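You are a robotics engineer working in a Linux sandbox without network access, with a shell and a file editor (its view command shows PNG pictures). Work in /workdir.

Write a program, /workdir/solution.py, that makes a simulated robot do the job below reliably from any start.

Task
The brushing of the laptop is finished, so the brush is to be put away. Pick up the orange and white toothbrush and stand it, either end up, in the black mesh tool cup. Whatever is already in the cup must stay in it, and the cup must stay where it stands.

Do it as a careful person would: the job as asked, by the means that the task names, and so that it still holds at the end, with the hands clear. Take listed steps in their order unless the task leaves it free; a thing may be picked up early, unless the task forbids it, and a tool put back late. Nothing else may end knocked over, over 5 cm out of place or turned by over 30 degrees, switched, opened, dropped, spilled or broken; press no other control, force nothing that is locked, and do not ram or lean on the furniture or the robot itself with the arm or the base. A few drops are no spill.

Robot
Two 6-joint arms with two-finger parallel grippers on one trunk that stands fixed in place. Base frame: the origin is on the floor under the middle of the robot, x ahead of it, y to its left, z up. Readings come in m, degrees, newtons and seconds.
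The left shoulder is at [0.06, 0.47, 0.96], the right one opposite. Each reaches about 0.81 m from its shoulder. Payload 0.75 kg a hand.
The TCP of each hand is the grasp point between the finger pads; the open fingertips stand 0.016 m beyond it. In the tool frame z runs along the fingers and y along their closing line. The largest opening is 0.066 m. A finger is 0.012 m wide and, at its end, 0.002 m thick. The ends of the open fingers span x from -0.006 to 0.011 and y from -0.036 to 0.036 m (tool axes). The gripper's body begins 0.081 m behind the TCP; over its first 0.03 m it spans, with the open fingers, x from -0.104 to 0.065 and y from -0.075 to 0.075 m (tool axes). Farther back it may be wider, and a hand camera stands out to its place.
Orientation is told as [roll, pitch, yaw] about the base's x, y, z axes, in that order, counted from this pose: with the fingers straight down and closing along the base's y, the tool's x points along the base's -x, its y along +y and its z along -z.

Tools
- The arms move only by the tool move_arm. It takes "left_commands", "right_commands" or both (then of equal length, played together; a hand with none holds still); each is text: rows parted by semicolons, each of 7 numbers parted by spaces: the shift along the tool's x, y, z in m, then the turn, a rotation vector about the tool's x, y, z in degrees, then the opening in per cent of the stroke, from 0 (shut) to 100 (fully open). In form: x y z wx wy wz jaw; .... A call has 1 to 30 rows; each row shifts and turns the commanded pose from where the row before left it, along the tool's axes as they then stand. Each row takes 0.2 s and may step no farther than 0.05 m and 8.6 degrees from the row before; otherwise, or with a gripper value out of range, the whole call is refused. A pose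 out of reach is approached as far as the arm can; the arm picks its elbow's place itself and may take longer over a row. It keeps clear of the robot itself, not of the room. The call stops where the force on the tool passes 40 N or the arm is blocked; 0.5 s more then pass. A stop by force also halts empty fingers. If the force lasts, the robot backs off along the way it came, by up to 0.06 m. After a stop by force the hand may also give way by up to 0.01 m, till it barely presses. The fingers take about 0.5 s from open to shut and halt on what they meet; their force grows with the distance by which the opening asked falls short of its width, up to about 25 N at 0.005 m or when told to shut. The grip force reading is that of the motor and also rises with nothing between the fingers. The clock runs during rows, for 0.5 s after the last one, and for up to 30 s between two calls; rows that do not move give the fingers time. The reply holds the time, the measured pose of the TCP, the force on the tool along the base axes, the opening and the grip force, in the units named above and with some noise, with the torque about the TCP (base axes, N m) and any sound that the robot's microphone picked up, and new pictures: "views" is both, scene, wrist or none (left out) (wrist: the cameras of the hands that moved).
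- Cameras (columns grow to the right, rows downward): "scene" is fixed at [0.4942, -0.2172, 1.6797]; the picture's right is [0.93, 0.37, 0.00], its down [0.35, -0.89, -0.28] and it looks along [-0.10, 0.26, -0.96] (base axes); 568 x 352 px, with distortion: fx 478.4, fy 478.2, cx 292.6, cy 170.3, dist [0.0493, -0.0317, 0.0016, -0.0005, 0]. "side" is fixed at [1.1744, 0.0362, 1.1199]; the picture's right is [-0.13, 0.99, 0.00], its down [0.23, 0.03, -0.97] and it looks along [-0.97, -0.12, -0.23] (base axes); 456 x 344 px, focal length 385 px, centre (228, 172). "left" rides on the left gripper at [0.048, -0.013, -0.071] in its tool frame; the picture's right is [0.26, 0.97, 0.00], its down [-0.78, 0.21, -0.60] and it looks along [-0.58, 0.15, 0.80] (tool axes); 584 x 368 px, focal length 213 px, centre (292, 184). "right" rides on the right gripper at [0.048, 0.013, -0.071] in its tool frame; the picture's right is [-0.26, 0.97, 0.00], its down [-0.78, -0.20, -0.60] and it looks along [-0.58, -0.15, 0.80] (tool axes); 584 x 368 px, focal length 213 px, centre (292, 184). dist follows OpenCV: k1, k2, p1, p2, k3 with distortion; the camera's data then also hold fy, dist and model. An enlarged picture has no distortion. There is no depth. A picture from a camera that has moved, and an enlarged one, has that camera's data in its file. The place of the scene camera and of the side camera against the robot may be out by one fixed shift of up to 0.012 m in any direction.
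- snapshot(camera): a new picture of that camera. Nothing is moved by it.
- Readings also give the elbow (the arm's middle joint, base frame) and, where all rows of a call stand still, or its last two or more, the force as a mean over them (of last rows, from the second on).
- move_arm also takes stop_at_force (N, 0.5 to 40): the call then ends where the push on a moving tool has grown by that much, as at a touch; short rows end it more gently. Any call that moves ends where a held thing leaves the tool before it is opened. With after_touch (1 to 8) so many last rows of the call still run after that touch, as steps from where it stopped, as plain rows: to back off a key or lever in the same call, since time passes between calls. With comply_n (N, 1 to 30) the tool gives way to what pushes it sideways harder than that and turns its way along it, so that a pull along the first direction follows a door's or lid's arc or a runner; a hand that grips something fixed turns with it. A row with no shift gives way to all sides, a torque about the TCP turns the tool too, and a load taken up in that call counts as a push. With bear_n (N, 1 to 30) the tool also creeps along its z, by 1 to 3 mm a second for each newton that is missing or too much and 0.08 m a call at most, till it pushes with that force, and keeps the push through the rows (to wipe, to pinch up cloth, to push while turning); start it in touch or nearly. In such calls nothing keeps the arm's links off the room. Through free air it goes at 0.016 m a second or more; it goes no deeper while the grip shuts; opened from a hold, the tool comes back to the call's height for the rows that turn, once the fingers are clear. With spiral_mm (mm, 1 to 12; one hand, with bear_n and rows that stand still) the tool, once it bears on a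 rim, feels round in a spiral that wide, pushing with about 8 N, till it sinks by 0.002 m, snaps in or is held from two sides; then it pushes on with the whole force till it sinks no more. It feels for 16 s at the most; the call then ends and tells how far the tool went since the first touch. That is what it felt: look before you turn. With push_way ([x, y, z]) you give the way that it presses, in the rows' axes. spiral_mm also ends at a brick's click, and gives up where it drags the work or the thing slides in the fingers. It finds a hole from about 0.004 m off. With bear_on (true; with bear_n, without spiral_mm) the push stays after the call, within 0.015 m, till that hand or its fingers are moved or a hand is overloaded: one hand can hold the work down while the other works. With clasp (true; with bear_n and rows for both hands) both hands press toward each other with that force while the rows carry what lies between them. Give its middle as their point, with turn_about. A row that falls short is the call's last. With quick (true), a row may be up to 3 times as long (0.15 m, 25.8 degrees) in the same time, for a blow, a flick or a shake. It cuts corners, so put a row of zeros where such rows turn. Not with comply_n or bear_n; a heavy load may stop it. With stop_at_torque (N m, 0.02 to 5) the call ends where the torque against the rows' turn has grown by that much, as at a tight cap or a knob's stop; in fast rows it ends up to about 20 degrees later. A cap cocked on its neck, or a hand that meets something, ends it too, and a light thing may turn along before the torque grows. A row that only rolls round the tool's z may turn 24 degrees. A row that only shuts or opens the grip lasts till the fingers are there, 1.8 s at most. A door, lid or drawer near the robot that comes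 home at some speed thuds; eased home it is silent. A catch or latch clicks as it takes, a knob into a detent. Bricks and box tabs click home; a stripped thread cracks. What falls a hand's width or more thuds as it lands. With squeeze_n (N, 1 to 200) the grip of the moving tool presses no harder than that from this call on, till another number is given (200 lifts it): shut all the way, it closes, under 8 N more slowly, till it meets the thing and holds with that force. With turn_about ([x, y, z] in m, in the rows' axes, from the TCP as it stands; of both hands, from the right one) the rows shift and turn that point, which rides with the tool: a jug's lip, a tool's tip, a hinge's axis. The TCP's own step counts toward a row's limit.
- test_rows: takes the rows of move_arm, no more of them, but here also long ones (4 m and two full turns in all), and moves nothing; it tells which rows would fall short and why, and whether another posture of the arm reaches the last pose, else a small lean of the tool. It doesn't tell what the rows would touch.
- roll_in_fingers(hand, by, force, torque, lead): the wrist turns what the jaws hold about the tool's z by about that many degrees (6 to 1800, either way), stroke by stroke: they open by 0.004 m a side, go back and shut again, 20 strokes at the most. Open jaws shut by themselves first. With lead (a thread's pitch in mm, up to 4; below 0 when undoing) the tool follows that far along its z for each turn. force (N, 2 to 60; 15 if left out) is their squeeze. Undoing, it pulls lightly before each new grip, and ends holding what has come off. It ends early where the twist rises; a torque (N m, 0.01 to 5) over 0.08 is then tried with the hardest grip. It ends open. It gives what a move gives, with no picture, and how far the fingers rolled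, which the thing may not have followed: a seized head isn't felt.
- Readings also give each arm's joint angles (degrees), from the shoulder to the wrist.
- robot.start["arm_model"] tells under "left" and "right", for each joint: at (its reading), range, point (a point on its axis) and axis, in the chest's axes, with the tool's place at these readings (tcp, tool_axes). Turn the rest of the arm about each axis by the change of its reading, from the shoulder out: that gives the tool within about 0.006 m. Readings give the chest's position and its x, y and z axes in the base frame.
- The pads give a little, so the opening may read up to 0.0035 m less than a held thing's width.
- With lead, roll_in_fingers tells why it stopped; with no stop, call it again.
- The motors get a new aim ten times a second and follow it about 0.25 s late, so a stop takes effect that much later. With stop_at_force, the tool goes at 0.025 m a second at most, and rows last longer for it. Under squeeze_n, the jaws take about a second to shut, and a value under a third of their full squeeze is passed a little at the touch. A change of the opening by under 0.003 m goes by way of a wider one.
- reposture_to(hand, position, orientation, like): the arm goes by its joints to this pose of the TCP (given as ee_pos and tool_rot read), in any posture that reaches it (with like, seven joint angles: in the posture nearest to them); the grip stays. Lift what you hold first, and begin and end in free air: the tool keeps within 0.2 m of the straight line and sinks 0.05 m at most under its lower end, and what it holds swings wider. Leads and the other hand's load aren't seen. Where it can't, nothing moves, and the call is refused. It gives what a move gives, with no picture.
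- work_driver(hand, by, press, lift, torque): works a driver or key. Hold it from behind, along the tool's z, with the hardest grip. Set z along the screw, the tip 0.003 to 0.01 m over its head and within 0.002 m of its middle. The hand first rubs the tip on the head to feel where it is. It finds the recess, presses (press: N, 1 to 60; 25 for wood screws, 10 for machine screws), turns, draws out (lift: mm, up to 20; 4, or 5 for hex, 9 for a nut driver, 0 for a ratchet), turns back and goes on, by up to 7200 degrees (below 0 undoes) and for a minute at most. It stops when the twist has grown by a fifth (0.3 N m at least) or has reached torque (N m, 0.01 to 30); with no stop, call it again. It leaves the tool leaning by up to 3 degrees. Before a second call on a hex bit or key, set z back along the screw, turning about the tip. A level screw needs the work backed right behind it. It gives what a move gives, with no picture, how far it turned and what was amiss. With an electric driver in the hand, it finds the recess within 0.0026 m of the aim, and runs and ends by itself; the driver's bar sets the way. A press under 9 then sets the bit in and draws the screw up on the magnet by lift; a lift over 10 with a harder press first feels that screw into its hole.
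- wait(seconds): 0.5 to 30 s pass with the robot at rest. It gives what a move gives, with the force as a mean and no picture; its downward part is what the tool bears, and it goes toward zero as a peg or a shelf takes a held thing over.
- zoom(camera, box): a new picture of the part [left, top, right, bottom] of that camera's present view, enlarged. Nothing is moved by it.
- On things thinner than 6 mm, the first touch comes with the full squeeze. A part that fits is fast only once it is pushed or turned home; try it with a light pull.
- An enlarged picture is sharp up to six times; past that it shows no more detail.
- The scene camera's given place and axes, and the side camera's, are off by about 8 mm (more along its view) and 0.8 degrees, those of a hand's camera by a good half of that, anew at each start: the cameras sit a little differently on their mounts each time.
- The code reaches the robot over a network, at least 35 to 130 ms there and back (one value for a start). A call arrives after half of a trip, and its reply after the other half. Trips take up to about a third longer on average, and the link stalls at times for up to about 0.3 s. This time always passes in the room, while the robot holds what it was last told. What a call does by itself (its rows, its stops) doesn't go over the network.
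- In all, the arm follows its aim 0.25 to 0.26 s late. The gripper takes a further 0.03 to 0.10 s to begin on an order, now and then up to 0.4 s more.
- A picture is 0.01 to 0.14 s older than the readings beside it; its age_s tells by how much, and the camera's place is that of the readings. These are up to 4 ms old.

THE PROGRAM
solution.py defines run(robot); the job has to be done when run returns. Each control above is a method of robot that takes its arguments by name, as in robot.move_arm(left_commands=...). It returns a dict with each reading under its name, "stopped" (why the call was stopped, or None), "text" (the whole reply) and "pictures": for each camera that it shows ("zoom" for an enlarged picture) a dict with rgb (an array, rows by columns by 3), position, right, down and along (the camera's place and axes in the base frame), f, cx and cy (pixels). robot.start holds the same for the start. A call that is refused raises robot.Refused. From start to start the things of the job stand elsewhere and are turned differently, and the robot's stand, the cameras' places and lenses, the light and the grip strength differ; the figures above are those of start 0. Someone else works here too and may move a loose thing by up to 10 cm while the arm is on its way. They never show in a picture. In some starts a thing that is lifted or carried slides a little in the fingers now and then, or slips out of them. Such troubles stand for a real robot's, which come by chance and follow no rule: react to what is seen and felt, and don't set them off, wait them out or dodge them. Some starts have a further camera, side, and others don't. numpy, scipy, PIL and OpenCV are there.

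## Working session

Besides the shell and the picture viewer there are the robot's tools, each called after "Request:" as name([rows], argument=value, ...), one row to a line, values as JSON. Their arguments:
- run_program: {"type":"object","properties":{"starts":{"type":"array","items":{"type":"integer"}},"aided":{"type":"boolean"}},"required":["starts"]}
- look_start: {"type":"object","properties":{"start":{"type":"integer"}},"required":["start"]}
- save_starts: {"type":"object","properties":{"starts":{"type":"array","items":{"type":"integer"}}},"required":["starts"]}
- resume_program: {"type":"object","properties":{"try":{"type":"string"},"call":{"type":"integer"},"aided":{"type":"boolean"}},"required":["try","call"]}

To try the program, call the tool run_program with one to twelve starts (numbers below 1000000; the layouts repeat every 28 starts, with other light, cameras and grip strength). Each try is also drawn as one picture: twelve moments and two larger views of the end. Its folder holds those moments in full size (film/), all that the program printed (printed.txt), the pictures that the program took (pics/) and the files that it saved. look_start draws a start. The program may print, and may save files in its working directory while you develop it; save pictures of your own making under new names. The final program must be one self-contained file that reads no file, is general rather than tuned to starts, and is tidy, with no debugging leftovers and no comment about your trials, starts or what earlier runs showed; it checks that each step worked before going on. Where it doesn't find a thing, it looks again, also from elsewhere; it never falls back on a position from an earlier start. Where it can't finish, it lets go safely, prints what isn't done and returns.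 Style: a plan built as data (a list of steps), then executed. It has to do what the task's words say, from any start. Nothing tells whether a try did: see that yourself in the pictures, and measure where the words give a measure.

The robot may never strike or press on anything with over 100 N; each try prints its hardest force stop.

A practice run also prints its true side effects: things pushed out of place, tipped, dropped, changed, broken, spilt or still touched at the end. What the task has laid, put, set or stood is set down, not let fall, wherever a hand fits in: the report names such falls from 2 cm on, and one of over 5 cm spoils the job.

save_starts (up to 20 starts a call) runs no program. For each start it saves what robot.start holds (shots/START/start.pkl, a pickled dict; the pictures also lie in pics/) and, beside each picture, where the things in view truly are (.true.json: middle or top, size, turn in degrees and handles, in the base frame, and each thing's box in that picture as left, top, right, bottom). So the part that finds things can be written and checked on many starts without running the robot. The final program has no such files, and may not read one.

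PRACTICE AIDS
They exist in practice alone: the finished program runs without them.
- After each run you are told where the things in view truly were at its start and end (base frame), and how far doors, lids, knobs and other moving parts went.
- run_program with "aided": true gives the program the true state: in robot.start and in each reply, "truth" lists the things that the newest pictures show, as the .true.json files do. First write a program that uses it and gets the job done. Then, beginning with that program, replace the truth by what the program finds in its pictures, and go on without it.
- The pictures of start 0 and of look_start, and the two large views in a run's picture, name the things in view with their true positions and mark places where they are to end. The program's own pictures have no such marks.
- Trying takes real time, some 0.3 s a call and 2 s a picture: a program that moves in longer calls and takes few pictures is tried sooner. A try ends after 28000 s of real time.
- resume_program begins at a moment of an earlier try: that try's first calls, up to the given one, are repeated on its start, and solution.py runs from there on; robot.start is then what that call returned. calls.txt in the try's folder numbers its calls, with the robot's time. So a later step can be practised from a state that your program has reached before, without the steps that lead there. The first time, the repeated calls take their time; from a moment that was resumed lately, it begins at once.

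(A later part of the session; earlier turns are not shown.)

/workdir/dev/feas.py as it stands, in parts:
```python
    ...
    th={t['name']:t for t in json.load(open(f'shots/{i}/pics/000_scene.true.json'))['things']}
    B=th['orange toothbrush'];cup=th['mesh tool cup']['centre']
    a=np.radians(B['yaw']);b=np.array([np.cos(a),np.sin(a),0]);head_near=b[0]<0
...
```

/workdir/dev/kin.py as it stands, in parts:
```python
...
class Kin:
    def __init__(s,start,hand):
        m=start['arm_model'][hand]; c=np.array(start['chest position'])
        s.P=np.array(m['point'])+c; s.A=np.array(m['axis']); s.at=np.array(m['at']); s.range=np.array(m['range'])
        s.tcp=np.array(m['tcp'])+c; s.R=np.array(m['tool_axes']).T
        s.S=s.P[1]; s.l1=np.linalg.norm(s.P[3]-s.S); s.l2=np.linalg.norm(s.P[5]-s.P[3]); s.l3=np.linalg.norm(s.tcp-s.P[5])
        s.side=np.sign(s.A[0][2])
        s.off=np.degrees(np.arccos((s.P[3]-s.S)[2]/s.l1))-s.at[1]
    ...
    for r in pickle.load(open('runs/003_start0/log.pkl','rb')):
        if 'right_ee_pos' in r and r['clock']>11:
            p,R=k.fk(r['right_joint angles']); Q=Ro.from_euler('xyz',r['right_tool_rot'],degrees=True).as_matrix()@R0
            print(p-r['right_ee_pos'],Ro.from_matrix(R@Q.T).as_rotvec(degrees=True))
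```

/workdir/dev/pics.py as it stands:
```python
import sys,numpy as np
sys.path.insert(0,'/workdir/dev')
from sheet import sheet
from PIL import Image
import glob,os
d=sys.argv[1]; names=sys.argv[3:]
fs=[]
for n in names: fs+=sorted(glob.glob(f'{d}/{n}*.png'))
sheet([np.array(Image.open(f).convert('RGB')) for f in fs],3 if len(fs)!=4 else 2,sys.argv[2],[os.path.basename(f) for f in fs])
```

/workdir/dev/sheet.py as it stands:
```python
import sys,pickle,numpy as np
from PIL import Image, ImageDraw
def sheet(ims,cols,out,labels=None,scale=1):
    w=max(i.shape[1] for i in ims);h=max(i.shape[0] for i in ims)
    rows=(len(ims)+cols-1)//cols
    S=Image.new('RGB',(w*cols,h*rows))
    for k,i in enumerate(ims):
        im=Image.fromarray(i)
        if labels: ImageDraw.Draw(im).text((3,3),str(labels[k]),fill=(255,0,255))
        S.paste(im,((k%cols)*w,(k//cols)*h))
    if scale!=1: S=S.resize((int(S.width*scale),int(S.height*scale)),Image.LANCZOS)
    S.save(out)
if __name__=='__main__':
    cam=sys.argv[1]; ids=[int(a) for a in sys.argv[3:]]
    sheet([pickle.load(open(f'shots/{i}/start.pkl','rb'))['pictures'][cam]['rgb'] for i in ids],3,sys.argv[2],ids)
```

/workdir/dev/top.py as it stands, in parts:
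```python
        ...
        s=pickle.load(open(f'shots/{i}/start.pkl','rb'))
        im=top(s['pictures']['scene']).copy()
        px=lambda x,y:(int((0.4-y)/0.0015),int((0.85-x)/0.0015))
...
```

View /tmp/a.png

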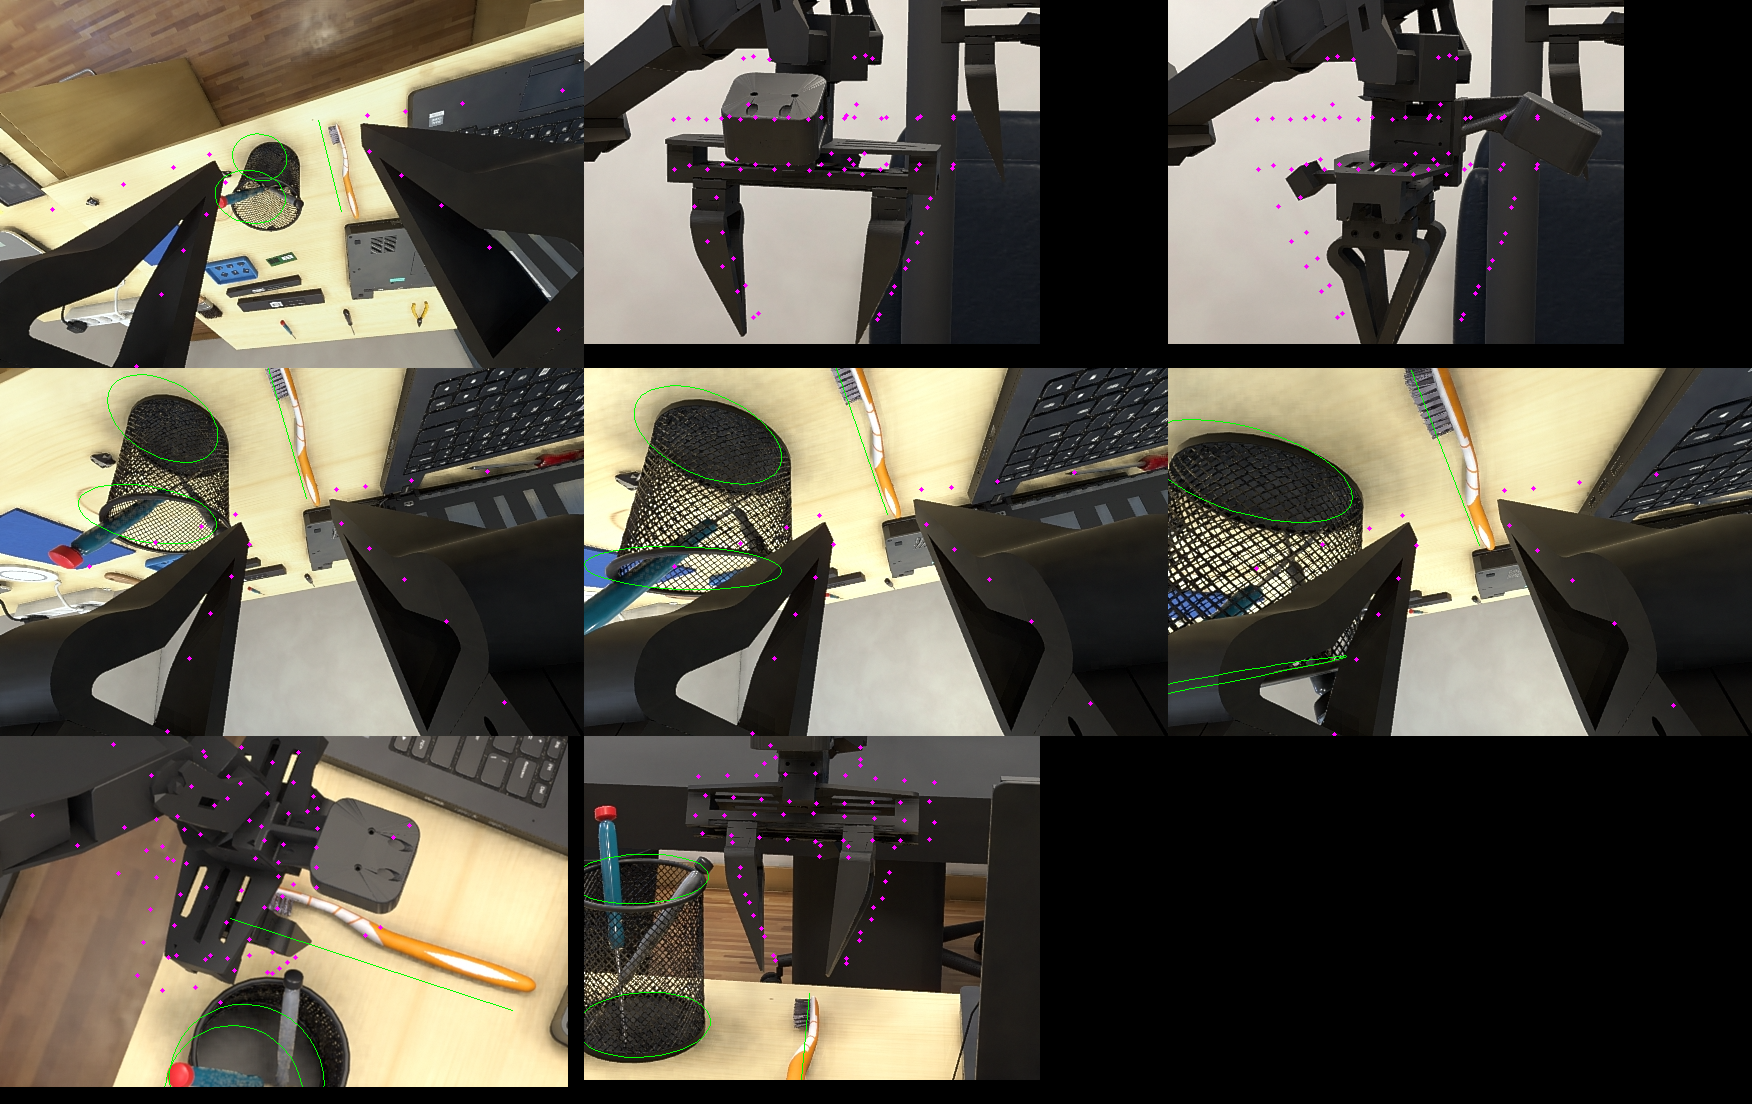

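```bash
cd /workdir; cat > solution.py <<'E'
import itertools, pickle
import numpy as np
from scipy.spatial.transform import Rotation
np.set_printoptions(precision=3,suppress=True,linewidth=200)
UP=np.array([0,0,1.]); DOWN_POSE=np.diag([-1.,1,-1]); TABLE=0.77
PINCH=np.array([0.004,0,0.009])
def unit(v): return v/np.linalg.norm(v,axis=-1,keepdims=True)
def dot(a,b): return (a*b).sum(-1)
def heading(deg): a=np.radians(deg); return np.stack([np.cos(a),np.sin(a),0*a],-1)
def turn(axis,deg): return Rotation.from_rotvec(unit(np.asarray(axis,float))*np.radians(deg)).as_matrix()
def hand_points(gap,side):
    pts=[]
    for z,x0,x1,t in ((0.016,-0.006,0.011,0.003),(0.0,-0.011,0.016,0.011),(-0.015,-0.016,0.021,0.019),(-0.03,-0.022,0.026,0.026),(-0.05,-0.031,0.033,0.031)):
        for sg in(-1,1):
            for x in(x0,x1): pts.append((x,sg*(gap/2+t),z))
    for y in np.linspace(-0.077,0.077,9):
        w=0.032-0.012*abs(y)/0.077
        for x in(-w,w):
            for z in(-0.07,-0.097): pts.append((x,y,z))
    for x,z in((0.06,-0.075),(0.047,-0.063)):
        for y in(0.003,0.023): pts.append((x,side*y,z))
    for x,z in((-0.1,-0.079),(-0.118,-0.1),(-0.075,-0.128),(-0.06,-0.105)):
        for y in(-0.028,0.028): pts.append((x,y,z))
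    for z in(-0.13,-0.17,-0.21):
        for x in(-0.03,0.03):
            for y in(-0.03,0.03): pts.append((x,y,z))
    return np.array(pts)
def segd(P,a,b):
    t=np.clip((P-a)@(b-a)/((b-a)@(b-a)),0,1); return np.linalg.norm(P-a-t[...,None]*(b-a),axis=-1)
def boxd(P,lo,hi): 
    q=np.maximum(np.array(lo)-P,P-np.array(hi)); return np.linalg.norm(np.maximum(q,0),axis=-1)+np.minimum(q.max(-1),0)
def clear(P,cup):
    Q=P-np.array([cup[0],cup[1],0.77])
    q=np.stack([np.hypot(Q[...,0],Q[...,1])-0.044,Q[...,2]-0.101],-1)
    dc=np.linalg.norm(np.maximum(q,0),axis=-1)+np.minimum(q.max(-1),0)
    dc=np.minimum(dc,segd(Q,np.array([0.032,0,0]),np.array([-0.044,-0.029,0.135]))-0.008)
    dc=np.minimum(dc,segd(Q,np.array([0.025,-0.028,0]),np.array([-0.002,0.046,0.115]))-0.006)
    dl=boxd(Q,[-0.055,0.21,0],[0.17,0.52,0.02])
    return dc.min(-1),dl.min(-1),Q[...,20:,2].min(-1)
def frames(b,th,ph):
    y=np.cross(UP,b); th,ph=np.radians(th)[:,None],np.radians(ph)[:,None]
    dn=-UP*np.cos(ph)-y*np.sin(ph); yy=y*np.cos(ph)-UP*np.sin(ph)
    z=b*np.sin(th)+dn*np.cos(th)
    return np.stack([np.cross(yy,z),yy,z],-1)
class Arm:
    def __init__(s,rig,hand):
        start=rig.robot.start; s.rig=rig; s.name=hand; s.jaw=100
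        m=start['arm_model'][hand]; c=np.array(start['chest position'])
        s.P=np.array(m['point'])+c; s.A=np.array(m['axis']); s.at=np.array(m['at']); s.range=np.array(m['range'])
        s.tcp=np.array(m['tcp'])+c; s.R=np.array(m['tool_axes']).T
        s.S=s.P[1]; s.l1=np.linalg.norm(s.P[3]-s.S); s.l2=np.linalg.norm(s.P[5]-s.P[3]); s.l3=np.linalg.norm(s.tcp-s.P[5])
        s.side=np.sign(s.A[0][2])
        s.off=np.degrees(np.arccos((s.P[3]-s.S)[2]/s.l1))-s.at[1]
    def fk(s,q):
        p,R=s.tcp,s.R
        for i in (6,5,4,3,1,0):
            T=turn(s.A[i],q[i]-s.at[i]); p=s.P[i]+T@(p-s.P[i]);R=T@R
        return p,R
    def ik(s,p,R):
        z=R[...,2]; w=p-s.l3*z-s.S
        d=np.linalg.norm(w,axis=-1); az=np.arctan2(w[...,1],w[...,0]); pol=np.arccos(w[...,2]/d)
        a1=pol-np.arccos(np.clip((s.l1**2+d*d-s.l2**2)/(2*s.l1*d),-1,1))
        a2=pol+np.arccos(np.clip((s.l2**2+d*d-s.l1**2)/(2*s.l2*d),-1,1))
        f=np.stack([np.sin(a2)*np.cos(az),np.sin(a2)*np.sin(az),np.cos(a2)],-1)
        a=np.stack([-np.sin(az),np.cos(az),0*az],-1); n=np.cross(a,f)
        q6=np.arccos(np.clip(dot(f,z),-1,1)); q5=np.arctan2(dot(z,a),dot(z,n))
        b=unit(np.cross(f,z))
        q7=np.arctan2(dot(np.cross(b,R[...,1]),z),dot(b,R[...,1]))
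        q2=np.degrees(a1)-s.off
        return np.stack([s.side*np.degrees(az),q2,0*az,np.degrees(a2)-q2,s.side*np.degrees(q5),np.degrees(q6),s.side*np.degrees(q7)],-1),d
    def read(s,k): return s.rig.last[s.name+'_'+k]
    def pose(s): return np.array(s.read('ee_pos')),Rotation.from_euler('xyz',s.read('tool_rot'),degrees=True).as_matrix()@DOWN_POSE
    def follow(s,path,**kw):
        rows=[[*(Ra.T@(pb-pa)),*Rotation.from_matrix(Ra.T@Rb).as_rotvec(degrees=True),s.jaw] for (pa,Ra),(pb,Rb) in zip(path,path[1:])]
        for i in range(0,len(rows),30):
            r=s.rig.call('move_arm',**{s.name+'_commands':'; '.join(' '.join('%.5f'%v for v in r) for r in rows[i:i+30])},**kw)
            if r['stopped']: print('STOP',r['stopped']); break
        return r
    def line(s,p,R,step=0.02,**kw):
        p0,Ra=s.pose(); rv=Rotation.from_matrix(Ra.T@R).as_rotvec()
        n=max(1,int(np.ceil(max(np.linalg.norm(p-p0)/step,np.degrees(np.linalg.norm(rv))/6))))
        return s.follow([(p0+(p-p0)*t,Ra@Rotation.from_rotvec(rv*t).as_matrix()) for t in np.linspace(0,1,n+1)],**kw)
    def swing(s,p,R):
        q0=s.ik(*s.pose())[0]; q1=s.ik(p,R)[0]; dq=np.abs(q1-q0)
        n=int(np.ceil(max(dq.max()/4,dq.sum()/8,dq[:4].max()/2.5)))
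        return s.follow([s.fk(q0+(q1-q0)*t) for t in np.linspace(0,1,n+1)])
    def settle(s,p,R,tol=0.003):
        for _ in range(4):
            if np.linalg.norm(s.pose()[0]-p)<tol: break
            s.line(p,R)
    def hold(s,n,**kw): return s.follow([s.pose()]*(n+1),**kw)
class Rig:
    def __init__(s,robot): s.robot=robot; s.last=robot.start; s.log=[]; s.truth={}
    def call(s,name,**kw):
        r=getattr(s.robot,name)(**kw); s.log.append((name,kw,r))
        if 'right_ee_pos' in r: s.last=r
        if r.get('pictures'): s.truth.update({t['name']:t for t in r.get('truth',[])})
        if 'sound' in r['text'] or 'heard' in r['text']: print([l for l in r['text'].split('\n') if 'sound' in l or 'heard' in l])
        return r
def project(c,P):
    d=np.asarray(P,float)-c['position']; z=d@c['along']
    return np.stack([c['cx']+c['f']*(d@c['right'])/z,c['cy']+c['f']*(d@c['down'])/z],-1)
def run(robot):
    rig=Rig(robot)
    try: job(rig)
    finally: pickle.dump(rig.log,open('log.pkl','wb'))
def job(rig):
    robot=rig.robot
    arms=[Arm(rig,h) for h in('right','left')]
    def zoom(cam,P,half):
        c=robot.start['pictures'][cam]; u=project(c,P); h=half*c['f']/np.linalg.norm(P-c['position']); H,W=c['rgb'].shape[:2]
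        try: return rig.call('zoom',camera=cam,box=[max(0,int(u[0]-h*1.3)),max(0,int(u[1]-h)),min(W,int(u[0]+h*1.3)),min(H,int(u[1]+h))])
        except robot.Refused as e: print(e)
    def tell(tag,arm=None):
        B=rig.truth['orange toothbrush']; print(tag,rig.last['clock'],'brush',B['centre'],B['yaw'],B['tilt'],B['foot_top_z'],'cup',rig.truth['mesh tool cup']['centre'],end=' ')
        if arm:
            p,R=arm.pose(); print('tcp',p,'centre in hand',R.T@(B['centre']-p),arm.read('grip_width'),arm.read('finger_force'),arm.read('ft_force'),end='')
        print()
    for a in arms: a.line(np.array([0.28,-a.side*0.33,1.08]),DOWN_POSE,0.03)
    rig.call('snapshot',camera='scene'); tell('start')
    zoom('scene',np.array(rig.truth['orange toothbrush']['centre']),0.12)
    zoom('scene',np.array(rig.truth['mesh tool cup']['centre']),0.085)
    def plan():
        B=rig.truth['orange toothbrush'];cup=rig.truth['mesh tool cup']['centre']
        b=heading(B['yaw']);head_near=b[0]<0
        if head_near:b=-b
        best=None
        for k in arms:
            G=np.array(list(itertools.product(np.arange(0.045 if head_near else 0.03,0.0601,0.005),np.arange(30,51,5),np.arange(-15,21,5))))
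            R=frames(b,G[:,1],G[:,2]); pts=hand_points(0.036,k.side)
            g=np.array(B['centre'])+b*(G[:,:1]-0.095)
            p=g-R@PINCH; W=p[:,None]+pts@R.transpose(0,2,1); p[:,2]+=0.77-W[:,:4,2].min(1); W=p[:,None]+pts@R.transpose(0,2,1)
            q,d=k.ik(p,R); dc,dl,dt=clear(W,cup)
            sc=np.minimum.reduce([dc-0.005,dl+0.01,dt-0.002,(0.603-d),(70-q[:,1])*0.004]); sc=np.minimum(sc,0.02)-abs(G[:,2])*0.0003-abs(G[:,1]-45)*0.0001-abs(G[:,0]-0.045)*0.05
            j=sc.argmax()
            if best is None or sc[j]>best[0]: best=(sc[j],k,p[j],R[j],G[j],b)
        print('plan',best[0],best[1].name,best[4],'head near' if head_near else 'handle near')
        return best[1:]
    arm,p,R,G,b=plan(); other=arms[1-arms.index(arm)]
    arm.jaw=55
    arm.swing(p+0.16*UP-0.04*b,R); arm.line(p+0.09*UP-0.02*b,R,views='both'); tell('hover')
    a2,p2,R2,G2,b2=plan()
    if np.linalg.norm(p2-p)>0.005:
        print('MOVED'); arm.line(p+0.16*UP-0.04*b,R); arm.swing(np.array([0.28,-arm.side*0.33,1.08]),DOWN_POSE)
        arm,p,R,G,b=a2,p2,R2,G2,b2; other=arms[1-arms.index(arm)]; arm.jaw=55
        arm.swing(p+0.16*UP-0.04*b,R); arm.line(p+0.09*UP-0.02*b,R,views='both'); tell('hover')
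    arm.settle(p+0.04*UP,R); rig.call('snapshot',camera=arm.name); tell('low',arm)
    arm.line(p+0.02*UP,R)
    arm.hold(10,bear_n=2,push_way=list(R.T@-UP),views='wrist'); tell('touch',arm); print('touch err',arm.pose()[0]-p)
    arm.jaw=0; arm.hold(5,views='wrist'); tell('shut',arm)
    p,R=arm.pose(); u=R.T@b; L=0.19-G[0]
    arm.line(p+0.06*UP,R,views='both'); tell('lift',arm)
    arm.line(p+0.2*UP-0.04*b,R,views='both'); tell('lift',arm)
    cup=np.array(rig.truth['mesh tool cup']['centre']); cup[2]=TABLE+0.003
    e=heading(154); ax=unit(UP+np.tan(np.radians(15))*e); foot=cup+0.003*e
    R1=Rotation.align_vectors([-ax],[u])[0].as_matrix()
    Rs=np.array([turn(ax,a)@R1 for a in range(0,360,5)]); ps=foot+L*ax-Rs@PINCH
    q,d=arm.ik(ps,Rs); qh,dh=arm.ik(ps+0.14*ax,Rs)
    dc=clear(ps[:,None]+hand_points(0.03,arm.side)@Rs.transpose(0,2,1),cup)[0]
    sc=np.minimum.reduce([dc,0.603-d,0.603-dh,(q[:,5]-15)*0.002,(qh[:,5]-15)*0.002,(170-abs(q[:,[4,6]]).max(1))*0.002,(170-abs(qh[:,[4,6]]).max(1))*0.002])
    j=sc.argmax(); print('insert',sc[j],dc[j],q[j],qh[j],Rs[j][:,2]); p,R=ps[j],Rs[j]
    az=75 if other.name=='left' else 250
    look=-unit(heading(az)+UP*0.8); eye=cup+0.11*UP-0.27*look
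    c=robot.start['pictures'][other.name]; s0=robot.start; Ro=Rotation.from_euler('xyz',s0[other.name+'_tool_rot'],degrees=True).as_matrix()@DOWN_POSE
    cam=Ro.T@(c['position']-s0[other.name+'_ee_pos'])
    Rv=frames(-heading(az),np.array([90-38.7-25]),np.array([0.]))[0]; pv=eye-Rv@cam; print('view',pv,other.ik(pv,Rv))
    arm.swing(p+0.15*ax,R); arm.settle(p+0.14*ax,R)
    other.swing(pv+0.05*UP,Rv); other.line(pv,Rv,views='both'); rig.call('snapshot',camera=arm.name); tell('above',arm)
    zoom('scene',cup+0.12*UP,0.1); zoom('side',cup+0.15*UP,0.16)
    arm.line(p+0.07*ax,R,0.01); rig.call('snapshot',camera=other.name); tell('in',arm)
    arm.line(p+0.025*ax,R,0.01)
    arm.hold(14,bear_n=2,push_way=list(R.T@-ax)); rig.call('snapshot',camera=other.name); tell('down',arm); print('down err',arm.pose()[0]-p)
    zoom('scene',cup+0.12*UP,0.1); zoom('side',cup+0.1*UP,0.12)
    arm.jaw=45; arm.hold(5); rig.call('snapshot',camera=other.name); tell('open',arm)
    p,R=arm.pose(); arm.line(p-0.08*R[:,2]+0.01*UP,R,0.01,views='both'); tell('end',arm)
    zoom('scene',cup+0.12*UP,0.1); zoom('side',cup+0.1*UP,0.12)
E
```

```text
(no output)
```

Request:
run_program(starts=[0,1], aided=true)

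```text
start 0: the program ran to its end; ended at 54 s after 37 calls; force stops 0; side effects: none; picture: runs/005_start0/film.png
truly, at the start (base frame, m): orange toothbrush middle [0.583, -0.02, 0.777], turned -177.0 degrees; mesh tool cup middle [0.53, -0.13, 0.82], turned -90.0 degrees; teal precision screwdriver middle [0.524, -0.146, 0.84], turned -98.0 degrees; grey precision screwdriver middle [0.54, -0.123, 0.83], turned -143.0 degrees; wad of old tape middle [0.519, -0.211, 0.775]; right click key middle [0.491, 0.227, 0.787], slid to -0.0 (shut 0.0, open 0.001); right arrow key middle [0.547, 0.105, 0.787], slid to -0.0 (shut 0.0, open 0.001); down arrow key middle [0.548, 0.126, 0.787], slid to -0.0 (shut 0.0, open 0.001); left arrow key middle [0.548, 0.146, 0.787], slid to -0.0 (shut 0.0, open 0.001); page down key middle [0.559, 0.105, 0.787], slid to -0.0 (shut 0.0, open 0.001); up arrow key middle [0.56, 0.125, 0.787], slid to -0.0 (shut 0.0, open 0.001); touchpad middle [0.518, 0.246, 0.787], slid to -0.0 (shut 0.0, open 0.001); page up key middle [0.56, 0.146, 0.787], slid to -0.0 (shut 0.0, open 0.001); right ctrl key middle [0.558, 0.165, 0.787], slid to -0.0 (shut 0.0, open 0.001); menu key middle [0.559, 0.183, 0.787], slid to -0.0 (shut 0.0, open 0.001); right shift key middle [0.575, 0.119, 0.787], slid to -0.0 (shut 0.0, open 0.001)
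truly, at the end (base frame, m): orange toothbrush middle [0.499, -0.117, 0.864], turned 144.0 degrees; mesh tool cup middle [0.53, -0.13, 0.82], turned -90.0 degrees; row of bristles middle [0.482, -0.103, 0.946], turned to 0.0 degrees (shut -55.0, open 55.0); row of bristles middle [0.481, -0.102, 0.949], turned to 0.0 degrees (shut -55.0, open 55.0); row of bristles middle [0.482, -0.103, 0.944], turned to 0.0 degrees (shut -55.0, open 55.0); row of bristles middle [0.48, -0.102, 0.952], turned to 0.0 degrees (shut -55.0, open 55.0); row of bristles middle [0.483, -0.104, 0.941], turned to 0.0 degrees (shut -55.0, open 55.0); row of bristles middle [0.484, -0.104, 0.938], turned to 0.0 degrees (shut -55.0, open 55.0); row of bristles middle [0.484, -0.105, 0.935], turned to 0.0 degrees (shut -55.0, open 55.0); row of bristles middle [0.485, -0.105, 0.932], turned to 0.0 degrees (shut -55.0, open 55.0); row of bristles middle [0.486, -0.106, 0.929], turned to 0.0 degrees (shut -55.0, open 55.0); grey precision screwdriver middle [0.541, -0.123, 0.83], turned -142.0 degrees; teal precision screwdriver middle [0.524, -0.146, 0.84], turned -98.0 degrees; right arrow key middle [0.547, 0.105, 0.787], slid to -0.0 (shut 0.0, open 0.001); page down key middle [0.559, 0.105, 0.787], slid to -0.0 (shut 0.0, open 0.001); wad of old tape middle [0.519, -0.211, 0.775]
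truly, parts that move: right click key slides from 0 (shut) to 1 (open) mm: -0 at the start, -0 to -0 on the way, -0 at the end; right arrow key slides from 0 (shut) to 1 (open) mm: -0 at the start, -0 to -0 on the way, -0 at the end; down arrow key slides from 0 (shut) to 1 (open) mm: -0 at the start, -0 to -0 on the way, -0 at the end; left arrow key slides from 0 (shut) to 1 (open) mm: -0 at the start, -0 to -0 on the way, -0 at the end; page down key slides from 0 (shut) to 1 (open) mm: -0 at the start, -0 to -0 on the way, -0 at the end; up arrow key slides from 0 (shut) to 1 (open) mm: -0 at the start, -0 to -0 on the way, -0 at the end; touchpad slides from 0 (shut) to 1 (open) mm: -0 at the start, -0 to -0 on the way, -0 at the end; page up key slides from 0 (shut) to 1 (open) mm: -0 at the start, -0 to -0 on the way, -0 at the end
brush [0.583, -0.02, 0.777] -177.0 83 [0.767, 0.787] cup [0.53, -0.13, 0.82] 
plan 0.014000000000000002 left [ 0.045 45.    20.   ] head near
hover 14.3 brush [0.583, -0.02, 0.777] -177.0 83 [0.767, 0.787] cup [0.53, -0.13, 0.82] 
plan 0.014000000000000002 left [ 0.045 45.    20.   ] head near
low 15.6 brush [0.583, -0.02, 0.777] -177.0 83 [0.767, 0.787] cup [0.53, -0.13, 0.82] tcp [ 0.53  -0.021  0.836] centre in hand [0.003 0.018 0.077] 0.0359 0.0 [-13.1, 17.4, 5.2]
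touch 19.4 brush [0.583, -0.02, 0.777] -177.0 83 [0.767, 0.787] cup [0.53, -0.13, 0.82] tcp [ 0.532 -0.019  0.793] centre in hand [-0.024  0.003  0.047] 0.0362 0.2 [-12.7, 13.8, 10.9]
touch err [ 0.003  0.    -0.002]
shut 21.4 brush [0.584, -0.023, 0.777] -174.0 82 [0.767, 0.787] cup [0.53, -0.13, 0.82] tcp [ 0.533 -0.019  0.789] centre in hand [-0.026 -0.002  0.046] 0.0056 25.7 [-12.3, 16.3, 8.0]
lift 22.6 brush [0.581, -0.02, 0.808] -174.0 81 [0.799, 0.817] cup [0.53, -0.13, 0.82] tcp [ 0.531 -0.017  0.821] centre in hand [-0.026 -0.001  0.045] 0.0055 24.5 [14.9, -19.9, -8.8]
lift 25.1 brush [0.543, -0.022, 0.973] -174.0 82 [0.963, 0.982] cup [0.53, -0.13, 0.82] tcp [ 0.492 -0.019  0.986] centre in hand [-0.026 -0.001  0.045] 0.0055 24.8 [0.8, -0.1, -8.0]
insert 0.024354281936822285 0.024354281936822285 [ 47.431  52.561  -0.     49.513  39.59   33.052 114.015] [ 48.851  38.802  -0.     49.077  28.235  44.118 128.602] [ 0.239 -0.774 -0.586]
view [ 0.496 -0.263  1.008] (array([ 17.013,  13.525,   0.   ,  86.13 ,  22.863,  65.588, -59.823]), np.float64(0.4809958026755152))
above 40.2 brush [0.475, -0.105, 1.01] 155.0 101 [0.914, 1.105] cup [0.53, -0.13, 0.82] tcp [ 0.459 -0.087  1.054] centre in hand [-0.025 -0.004  0.044] 0.0061 25.4 [-9.0, 11.0, -2.1]
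in 42.9 brush [0.493, -0.115, 0.941] 154.0 102 [0.846, 1.036] cup [0.53, -0.13, 0.82] tcp [ 0.476 -0.096  0.985] centre in hand [-0.025 -0.004  0.044] 0.0061 24.7 [2.4, -3.3, 6.2]
down 48.3 brush [0.508, -0.125, 0.867] 155.0 99 [0.772, 0.963] cup [0.53, -0.13, 0.82] tcp [ 0.493 -0.106  0.911] centre in hand [-0.025 -0.002  0.044] 0.0062 24.9 [-14.6, 14.2, 7.4]
down err [ 0.002 -0.003 -0.004]
open 51.1 brush [0.499, -0.117, 0.864] 144.0 104 [0.77, 0.959] cup [0.53, -0.13, 0.82] tcp [ 0.494 -0.106  0.911] centre in hand [-0.031  0.006  0.037] 0.03 0.0 [-2.5, 1.9, -0.5]
end 54.0 brush [0.499, -0.117, 0.864] 144.0 104 [0.77, 0.959] cup [0.53, -0.13, 0.82] tcp [ 0.474 -0.044  0.935] centre in hand [-0.01  -0.001  0.104] 0.03 0.1 [18.0, -16.8, -3.8]

start 1: the program ran to its end; ended at 57 s after 38 calls; force stops 0; side effects: none; picture: runs/005_start1/film.png
truly, at the start (base frame, m): orange toothbrush middle [0.532, -0.018, 0.777], turned -15.0 degrees; mesh tool cup middle [0.53, -0.13, 0.82], turned -90.0 degrees; teal precision screwdriver middle [0.524, -0.146, 0.84], turned -98.0 degrees; grey precision screwdriver middle [0.54, -0.123, 0.83], turned -143.0 degrees; wad of old tape middle [0.519, -0.211, 0.775]; right click key middle [0.49, 0.227, 0.787], slid to -0.0 (shut 0.0, open 0.001); right arrow key middle [0.547, 0.106, 0.787], slid to -0.0 (shut 0.0, open 0.001); down arrow key middle [0.548, 0.126, 0.787], slid to -0.0 (shut 0.0, open 0.001); left arrow key middle [0.548, 0.146, 0.787], slid to -0.0 (shut 0.0, open 0.001); page down key middle [0.559, 0.105, 0.787], slid to -0.0 (shut 0.0, open 0.001); up arrow key middle [0.56, 0.125, 0.787], slid to -0.0 (shut 0.0, open 0.001); page up key middle [0.56, 0.146, 0.787], slid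 to -0.0 (shut 0.0, open 0.001); right ctrl key middle [0.558, 0.165, 0.787], slid to -0.0 (shut 0.0, open 0.001); touchpad middle [0.518, 0.246, 0.787], slid to -0.0 (shut 0.0, open 0.001); menu key middle [0.559, 0.183, 0.787], slid to -0.0 (shut 0.0, open 0.001); right shift key middle [0.575, 0.119, 0.787], slid to -0.0 (shut 0.0, open 0.001)
truly, at the end (base frame, m): orange toothbrush middle [0.508, -0.115, 0.855], turned -43.0 degrees; mesh tool cup middle [0.53, -0.13, 0.82], turned -90.0 degrees; teal precision screwdriver middle [0.524, -0.146, 0.84], turned -98.0 degrees; grey precision screwdriver middle [0.541, -0.123, 0.83], turned -142.0 degrees; row of bristles middle [0.537, -0.142, 0.801], turned to -0.0 degrees (shut -55.0, open 55.0); row of bristles middle [0.539, -0.143, 0.799], turned to -0.0 degrees (shut -55.0, open 55.0); row of bristles middle [0.54, -0.144, 0.796], turned to -0.0 degrees (shut -55.0, open 55.0); row of bristles middle [0.542, -0.146, 0.791], turned to -0.0 degrees (shut -55.0, open 55.0); row of bristles middle [0.544, -0.148, 0.789], turned to -0.0 degrees (shut -55.0, open 55.0); row of bristles middle [0.546, -0.15, 0.784], turned to -0.0 degrees (shut -55.0, open 55.0); wad of old tape middle [0.519, -0.211, 0.775]; right arrow key middle [0.547, 0.106, 0.787], slid to -0.0 (shut 0.0, open 0.001); page down key middle [0.559, 0.105, 0.787], slid to -0.0 (shut 0.0, open 0.001); down arrow key middle [0.548, 0.126, 0.787], slid to -0.0 (shut 0.0, open 0.001); up arrow key middle [0.56, 0.125, 0.787], slid to -0.0 (shut 0.0, open 0.001); left arrow key middle [0.548, 0.146, 0.787], slid to -0.0 (shut 0.0, open 0.001)
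truly, parts that move: right click key slides from 0 (shut) to 1 (open) mm: -0 at the start, -0 to -0 on the way, -0 at the end; right arrow key slides from 0 (shut) to 1 (open) mm: -0 at the start, -0 to -0 on the way, -0 at the end; down arrow key slides from 0 (shut) to 1 (open) mm: -0 at the start, -0 to -0 on the way, -0 at the end; left arrow key slides from 0 (shut) to 1 (open) mm: -0 at the start, -0 to -0 on the way, -0 at the end; page down key slides from 0 (shut) to 1 (open) mm: -0 at the start, -0 to -0 on the way, -0 at the end; up arrow key slides from 0 (shut) to 1 (open) mm: -0 at the start, -0 to -0 on the way, -0 at the end; page up key slides from 0 (shut) to 1 (open) mm: -0 at the start, -0 to -0 on the way, -0 at the end; right ctrl key slides from 0 (shut) to 1 (open) mm: -0 at the start, -0 to -0 on the way, -0 at the end
start 4.2 brush [0.532, -0.018, 0.777] -15.0 83 [0.767, 0.787] cup [0.53, -0.13, 0.82] 
plan 0.02 right [ 0.045 45.     0.   ] handle near
hover 14.2 brush [0.532, -0.018, 0.777] -15.0 83 [0.767, 0.787] cup [0.53, -0.13, 0.82] 
plan 0.02 right [ 0.045 45.     0.   ] handle near
low 15.5 brush [0.532, -0.018, 0.777] -15.0 83 [0.767, 0.787] cup [0.53, -0.13, 0.82] tcp [ 0.48  -0.005  0.828] centre in hand [-0.002  0.001  0.074] 0.036 0.1 [-5.0, -5.6, 4.3]
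touch 19.1 brush [0.532, -0.018, 0.777] -15.0 83 [0.767, 0.787] cup [0.53, -0.13, 0.82] tcp [ 0.48  -0.005  0.794] centre in hand [-0.026  0.001  0.049] 0.0367 1.8 [-14.7, -22.9, 9.9]
touch err [ 0.    -0.001  0.005]
shut 20.9 brush [0.533, -0.019, 0.778] -13.0 76 [0.767, 0.789] cup [0.53, -0.13, 0.82] tcp [ 0.481 -0.005  0.794] centre in hand [-0.027  0.     0.049] 0.011 25.4 [-9.5, -16.3, 6.8]
lift 22.1 brush [0.531, -0.022, 0.808] -13.0 78 [0.798, 0.818] cup [0.53, -0.13, 0.82] tcp [ 0.479 -0.008  0.824] centre in hand [-0.027  0.001  0.049] 0.0107 24.8 [9.0, 16.0, -8.2]
lift 24.6 brush [0.497, -0.009, 0.978] -13.0 79 [0.968, 0.989] cup [0.53, -0.13, 0.82] tcp [0.444 0.002 0.992] centre in hand [-0.028  0.003  0.049] 0.0106 24.9 [-0.2, -2.8, -8.8]
insert 0.027964714382046577 0.027964714382046577 [30.881 24.279  0.    94.315 44.92  33.667 90.499] [ 35.002  12.863   0.     84.525  27.905  48.668 114.466] [ 0.265  0.615 -0.743]
view [ 0.578 -0.001  1.009] (array([ 35.445,  59.838,  -0.   ,  11.236,  24.807,  98.301, -63.604]), np.float64(0.7024451544465768))
above 44.5 brush [0.472, -0.1, 0.998] -24.0 105 [0.903, 1.092] cup [0.53, -0.13, 0.82] tcp [ 0.458 -0.105  1.052] centre in hand [-0.031  0.     0.047] 0.0107 25.1 [-7.3, -3.7, -1.8]
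in 46.9 brush [0.491, -0.108, 0.933] -25.0 106 [0.839, 1.027] cup [0.53, -0.13, 0.82] tcp [ 0.474 -0.11   0.989] centre in hand [-0.034  0.002  0.047] 0.0107 24.9 [3.4, 2.3, 6.3]
down 52.1 brush [0.506, -0.119, 0.875] -28.0 105 [0.781, 0.969] cup [0.53, -0.13, 0.82] tcp [ 0.489 -0.119  0.932] centre in hand [-0.037  0.003  0.047] 0.0107 24.7 [2.7, 2.1, 5.1]
down err [-0.003  0.002  0.015]
open 54.3 brush [0.508, -0.115, 0.855] -43.0 123 [0.771, 0.94] cup [0.53, -0.13, 0.82] tcp [ 0.489 -0.119  0.931] centre in hand [-0.046  0.     0.064] 0.0298 0.1 [2.1, 1.7, 6.0]
end 56.9 brush [0.508, -0.115, 0.855] -43.0 123 [0.771, 0.94] cup [0.53, -0.13, 0.82] tcp [ 0.47  -0.168  0.985] centre in hand [-0.04   0.001  0.14 ] 0.0298 0.1 [14.5, 8.5, -2.5]
```

```bash
cd /workdir; ls runs/005_start0/pics/*.png runs/005_start1/pics/*.png | xargs -n1 basename | tr '\n' ' '; python3 dev/pics.py runs/005_start0/pics /tmp/a.png 007_l 008 010 011 013_s 01[89]_r 02 
```

```text
000_left.png 000_right.png 000_scene.png 000_side.png 003_scene.png 004_zoom.png 005_zoom.png 009_left.png 009_scene.png 011_left.png 013_left.png 015_left.png 016_left.png 016_scene.png 017_left.png 017_scene.png 026_right.png 026_scene.png 027_left.png 028_zoom.png 029_zoom.png 031_right.png 035_right.png 036_zoom.png 037_zoom.png 039_right.png 040_left.png 040_scene.png 041_zoom.png 042_zoom.png 000_left.png 000_right.png 000_scene.png 000_side.png 003_scene.png 004_zoom.png 005_zoom.png 009_right.png 009_scene.png 011_right.png 013_right.png 014_right.png 016_right.png 016_scene.png 017_right.png 017_scene.png 027_left.png 027_scene.png 028_right.png 029_zoom.png 030_zoom.png 032_left.png 036_left.png 037_zoom.png 038_zoom.png 040_left.png 041_right.png 041_scene.png 042_zoom.png 043_zoom.png 
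```

View /tmp/a.png

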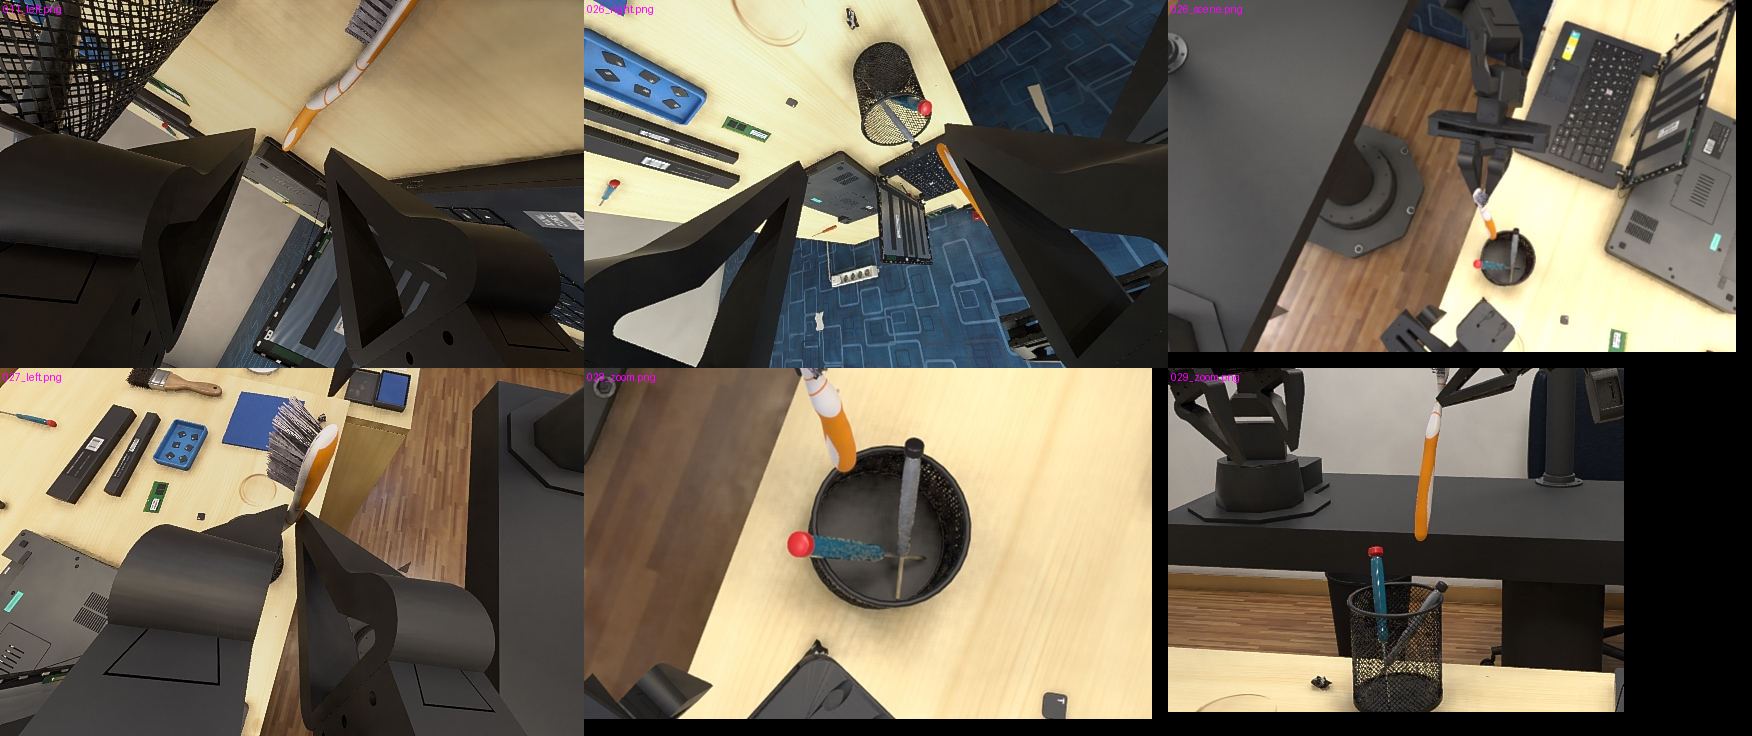

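```bash
cd /workdir; python3 dev/pics.py runs /tmp/a.png 005_start0/pics/03[567] 005_start0/pics/04[12] 005_start0/pics/015 005_start1/pics/03[678] 005_start1/pics/04[23] 005_start1/pics/014
```

```text
(no output)
```

View /tmp/a.png

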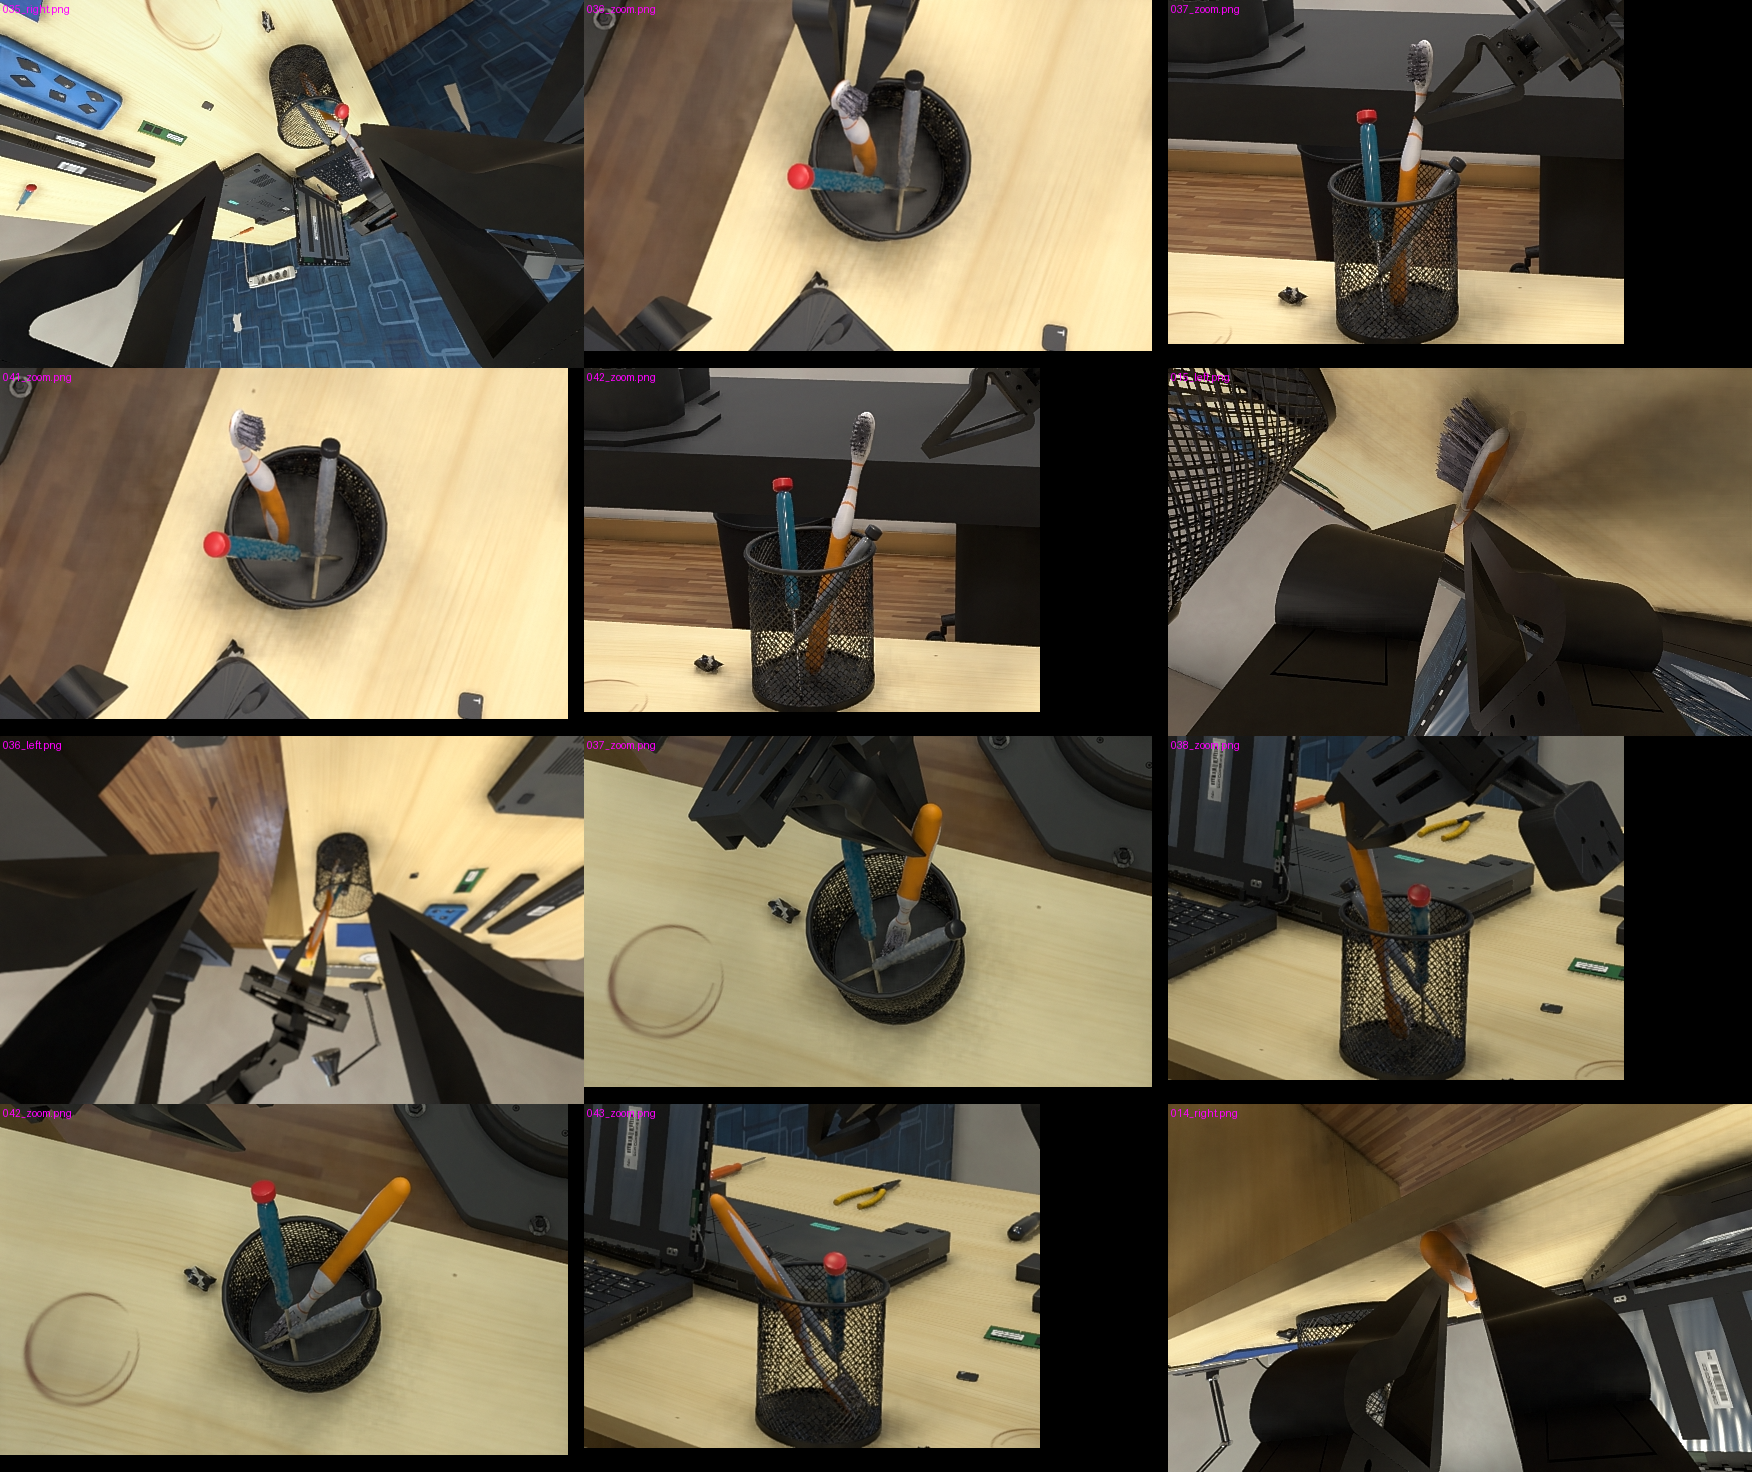

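```bash
cd /workdir; python3 - <<'E'
s=open('solution.py').read()
a=s.index("    az=75 if"); 
s=s[:a]+'''    zoom('scene',cup+0.1*UP,0.1)
    arm.swing(p+0.15*ax,R); arm.settle(p+0.125*ax,R)
    rig.call('snapshot',camera=arm.name); zoom('scene',cup+0.1*UP,0.1); tell('above',arm)
    arm.line(p+0.07*ax,R,0.01); zoom('scene',cup+0.1*UP,0.1); tell('in',arm)
    arm.line(p+0.03*ax,R,0.01)
    def creep(d,n):
        stall=0
        for i in range(n):
            p0,R0=arm.pose(); arm.line(p0+0.003*d,R0); p1=arm.pose()[0]
            print('   step %.1f'%((p1-p0)@d*1000),(p1-p)*1000,arm.read('ft_force'))
            stall=stall+1 if (p1-p0)@d<0.0012 else 0
            if stall==2: break
    creep(-ax,20)
    zoom('scene',cup+0.1*UP,0.1); tell('down',arm)
    arm.jaw=45; arm.hold(5)
    p,R=arm.pose(); arm.line(p-0.08*R[:,2]+0.02*UP,R,0.01,views='wrist')
    zoom('scene',cup+0.1*UP,0.1); tell('end',arm)
'''
s=s.replace("arm.line(p+0.09*UP-0.02*b,R,views='both')","arm.line(p+0.10*UP-0.02*b,R,views='both')")
s=s.replace("arm.hold(10,bear_n=2,push_way=list(R.T@-UP),views='wrist')","arm.hold(12,bear_n=2,push_way=list(R.T@-UP),views='wrist')")
s=s.replace("arm.line(p+0.06*UP,R,views='both')","arm.line(p+0.06*UP,R,views='wrist')")
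s=s.replace("""    zoom('scene',np.array(rig.truth['orange toothbrush']['centre']),0.12)
    zoom('scene',np.array(rig.truth['mesh tool cup']['centre']),0.085)
""","""    zoom('scene',(np.array(rig.truth['orange toothbrush']['centre'])*2+rig.truth['mesh tool cup']['centre'])/3,0.17)
""")
open('solution.py','w').write(s)
E
```

```text
(no output)
```

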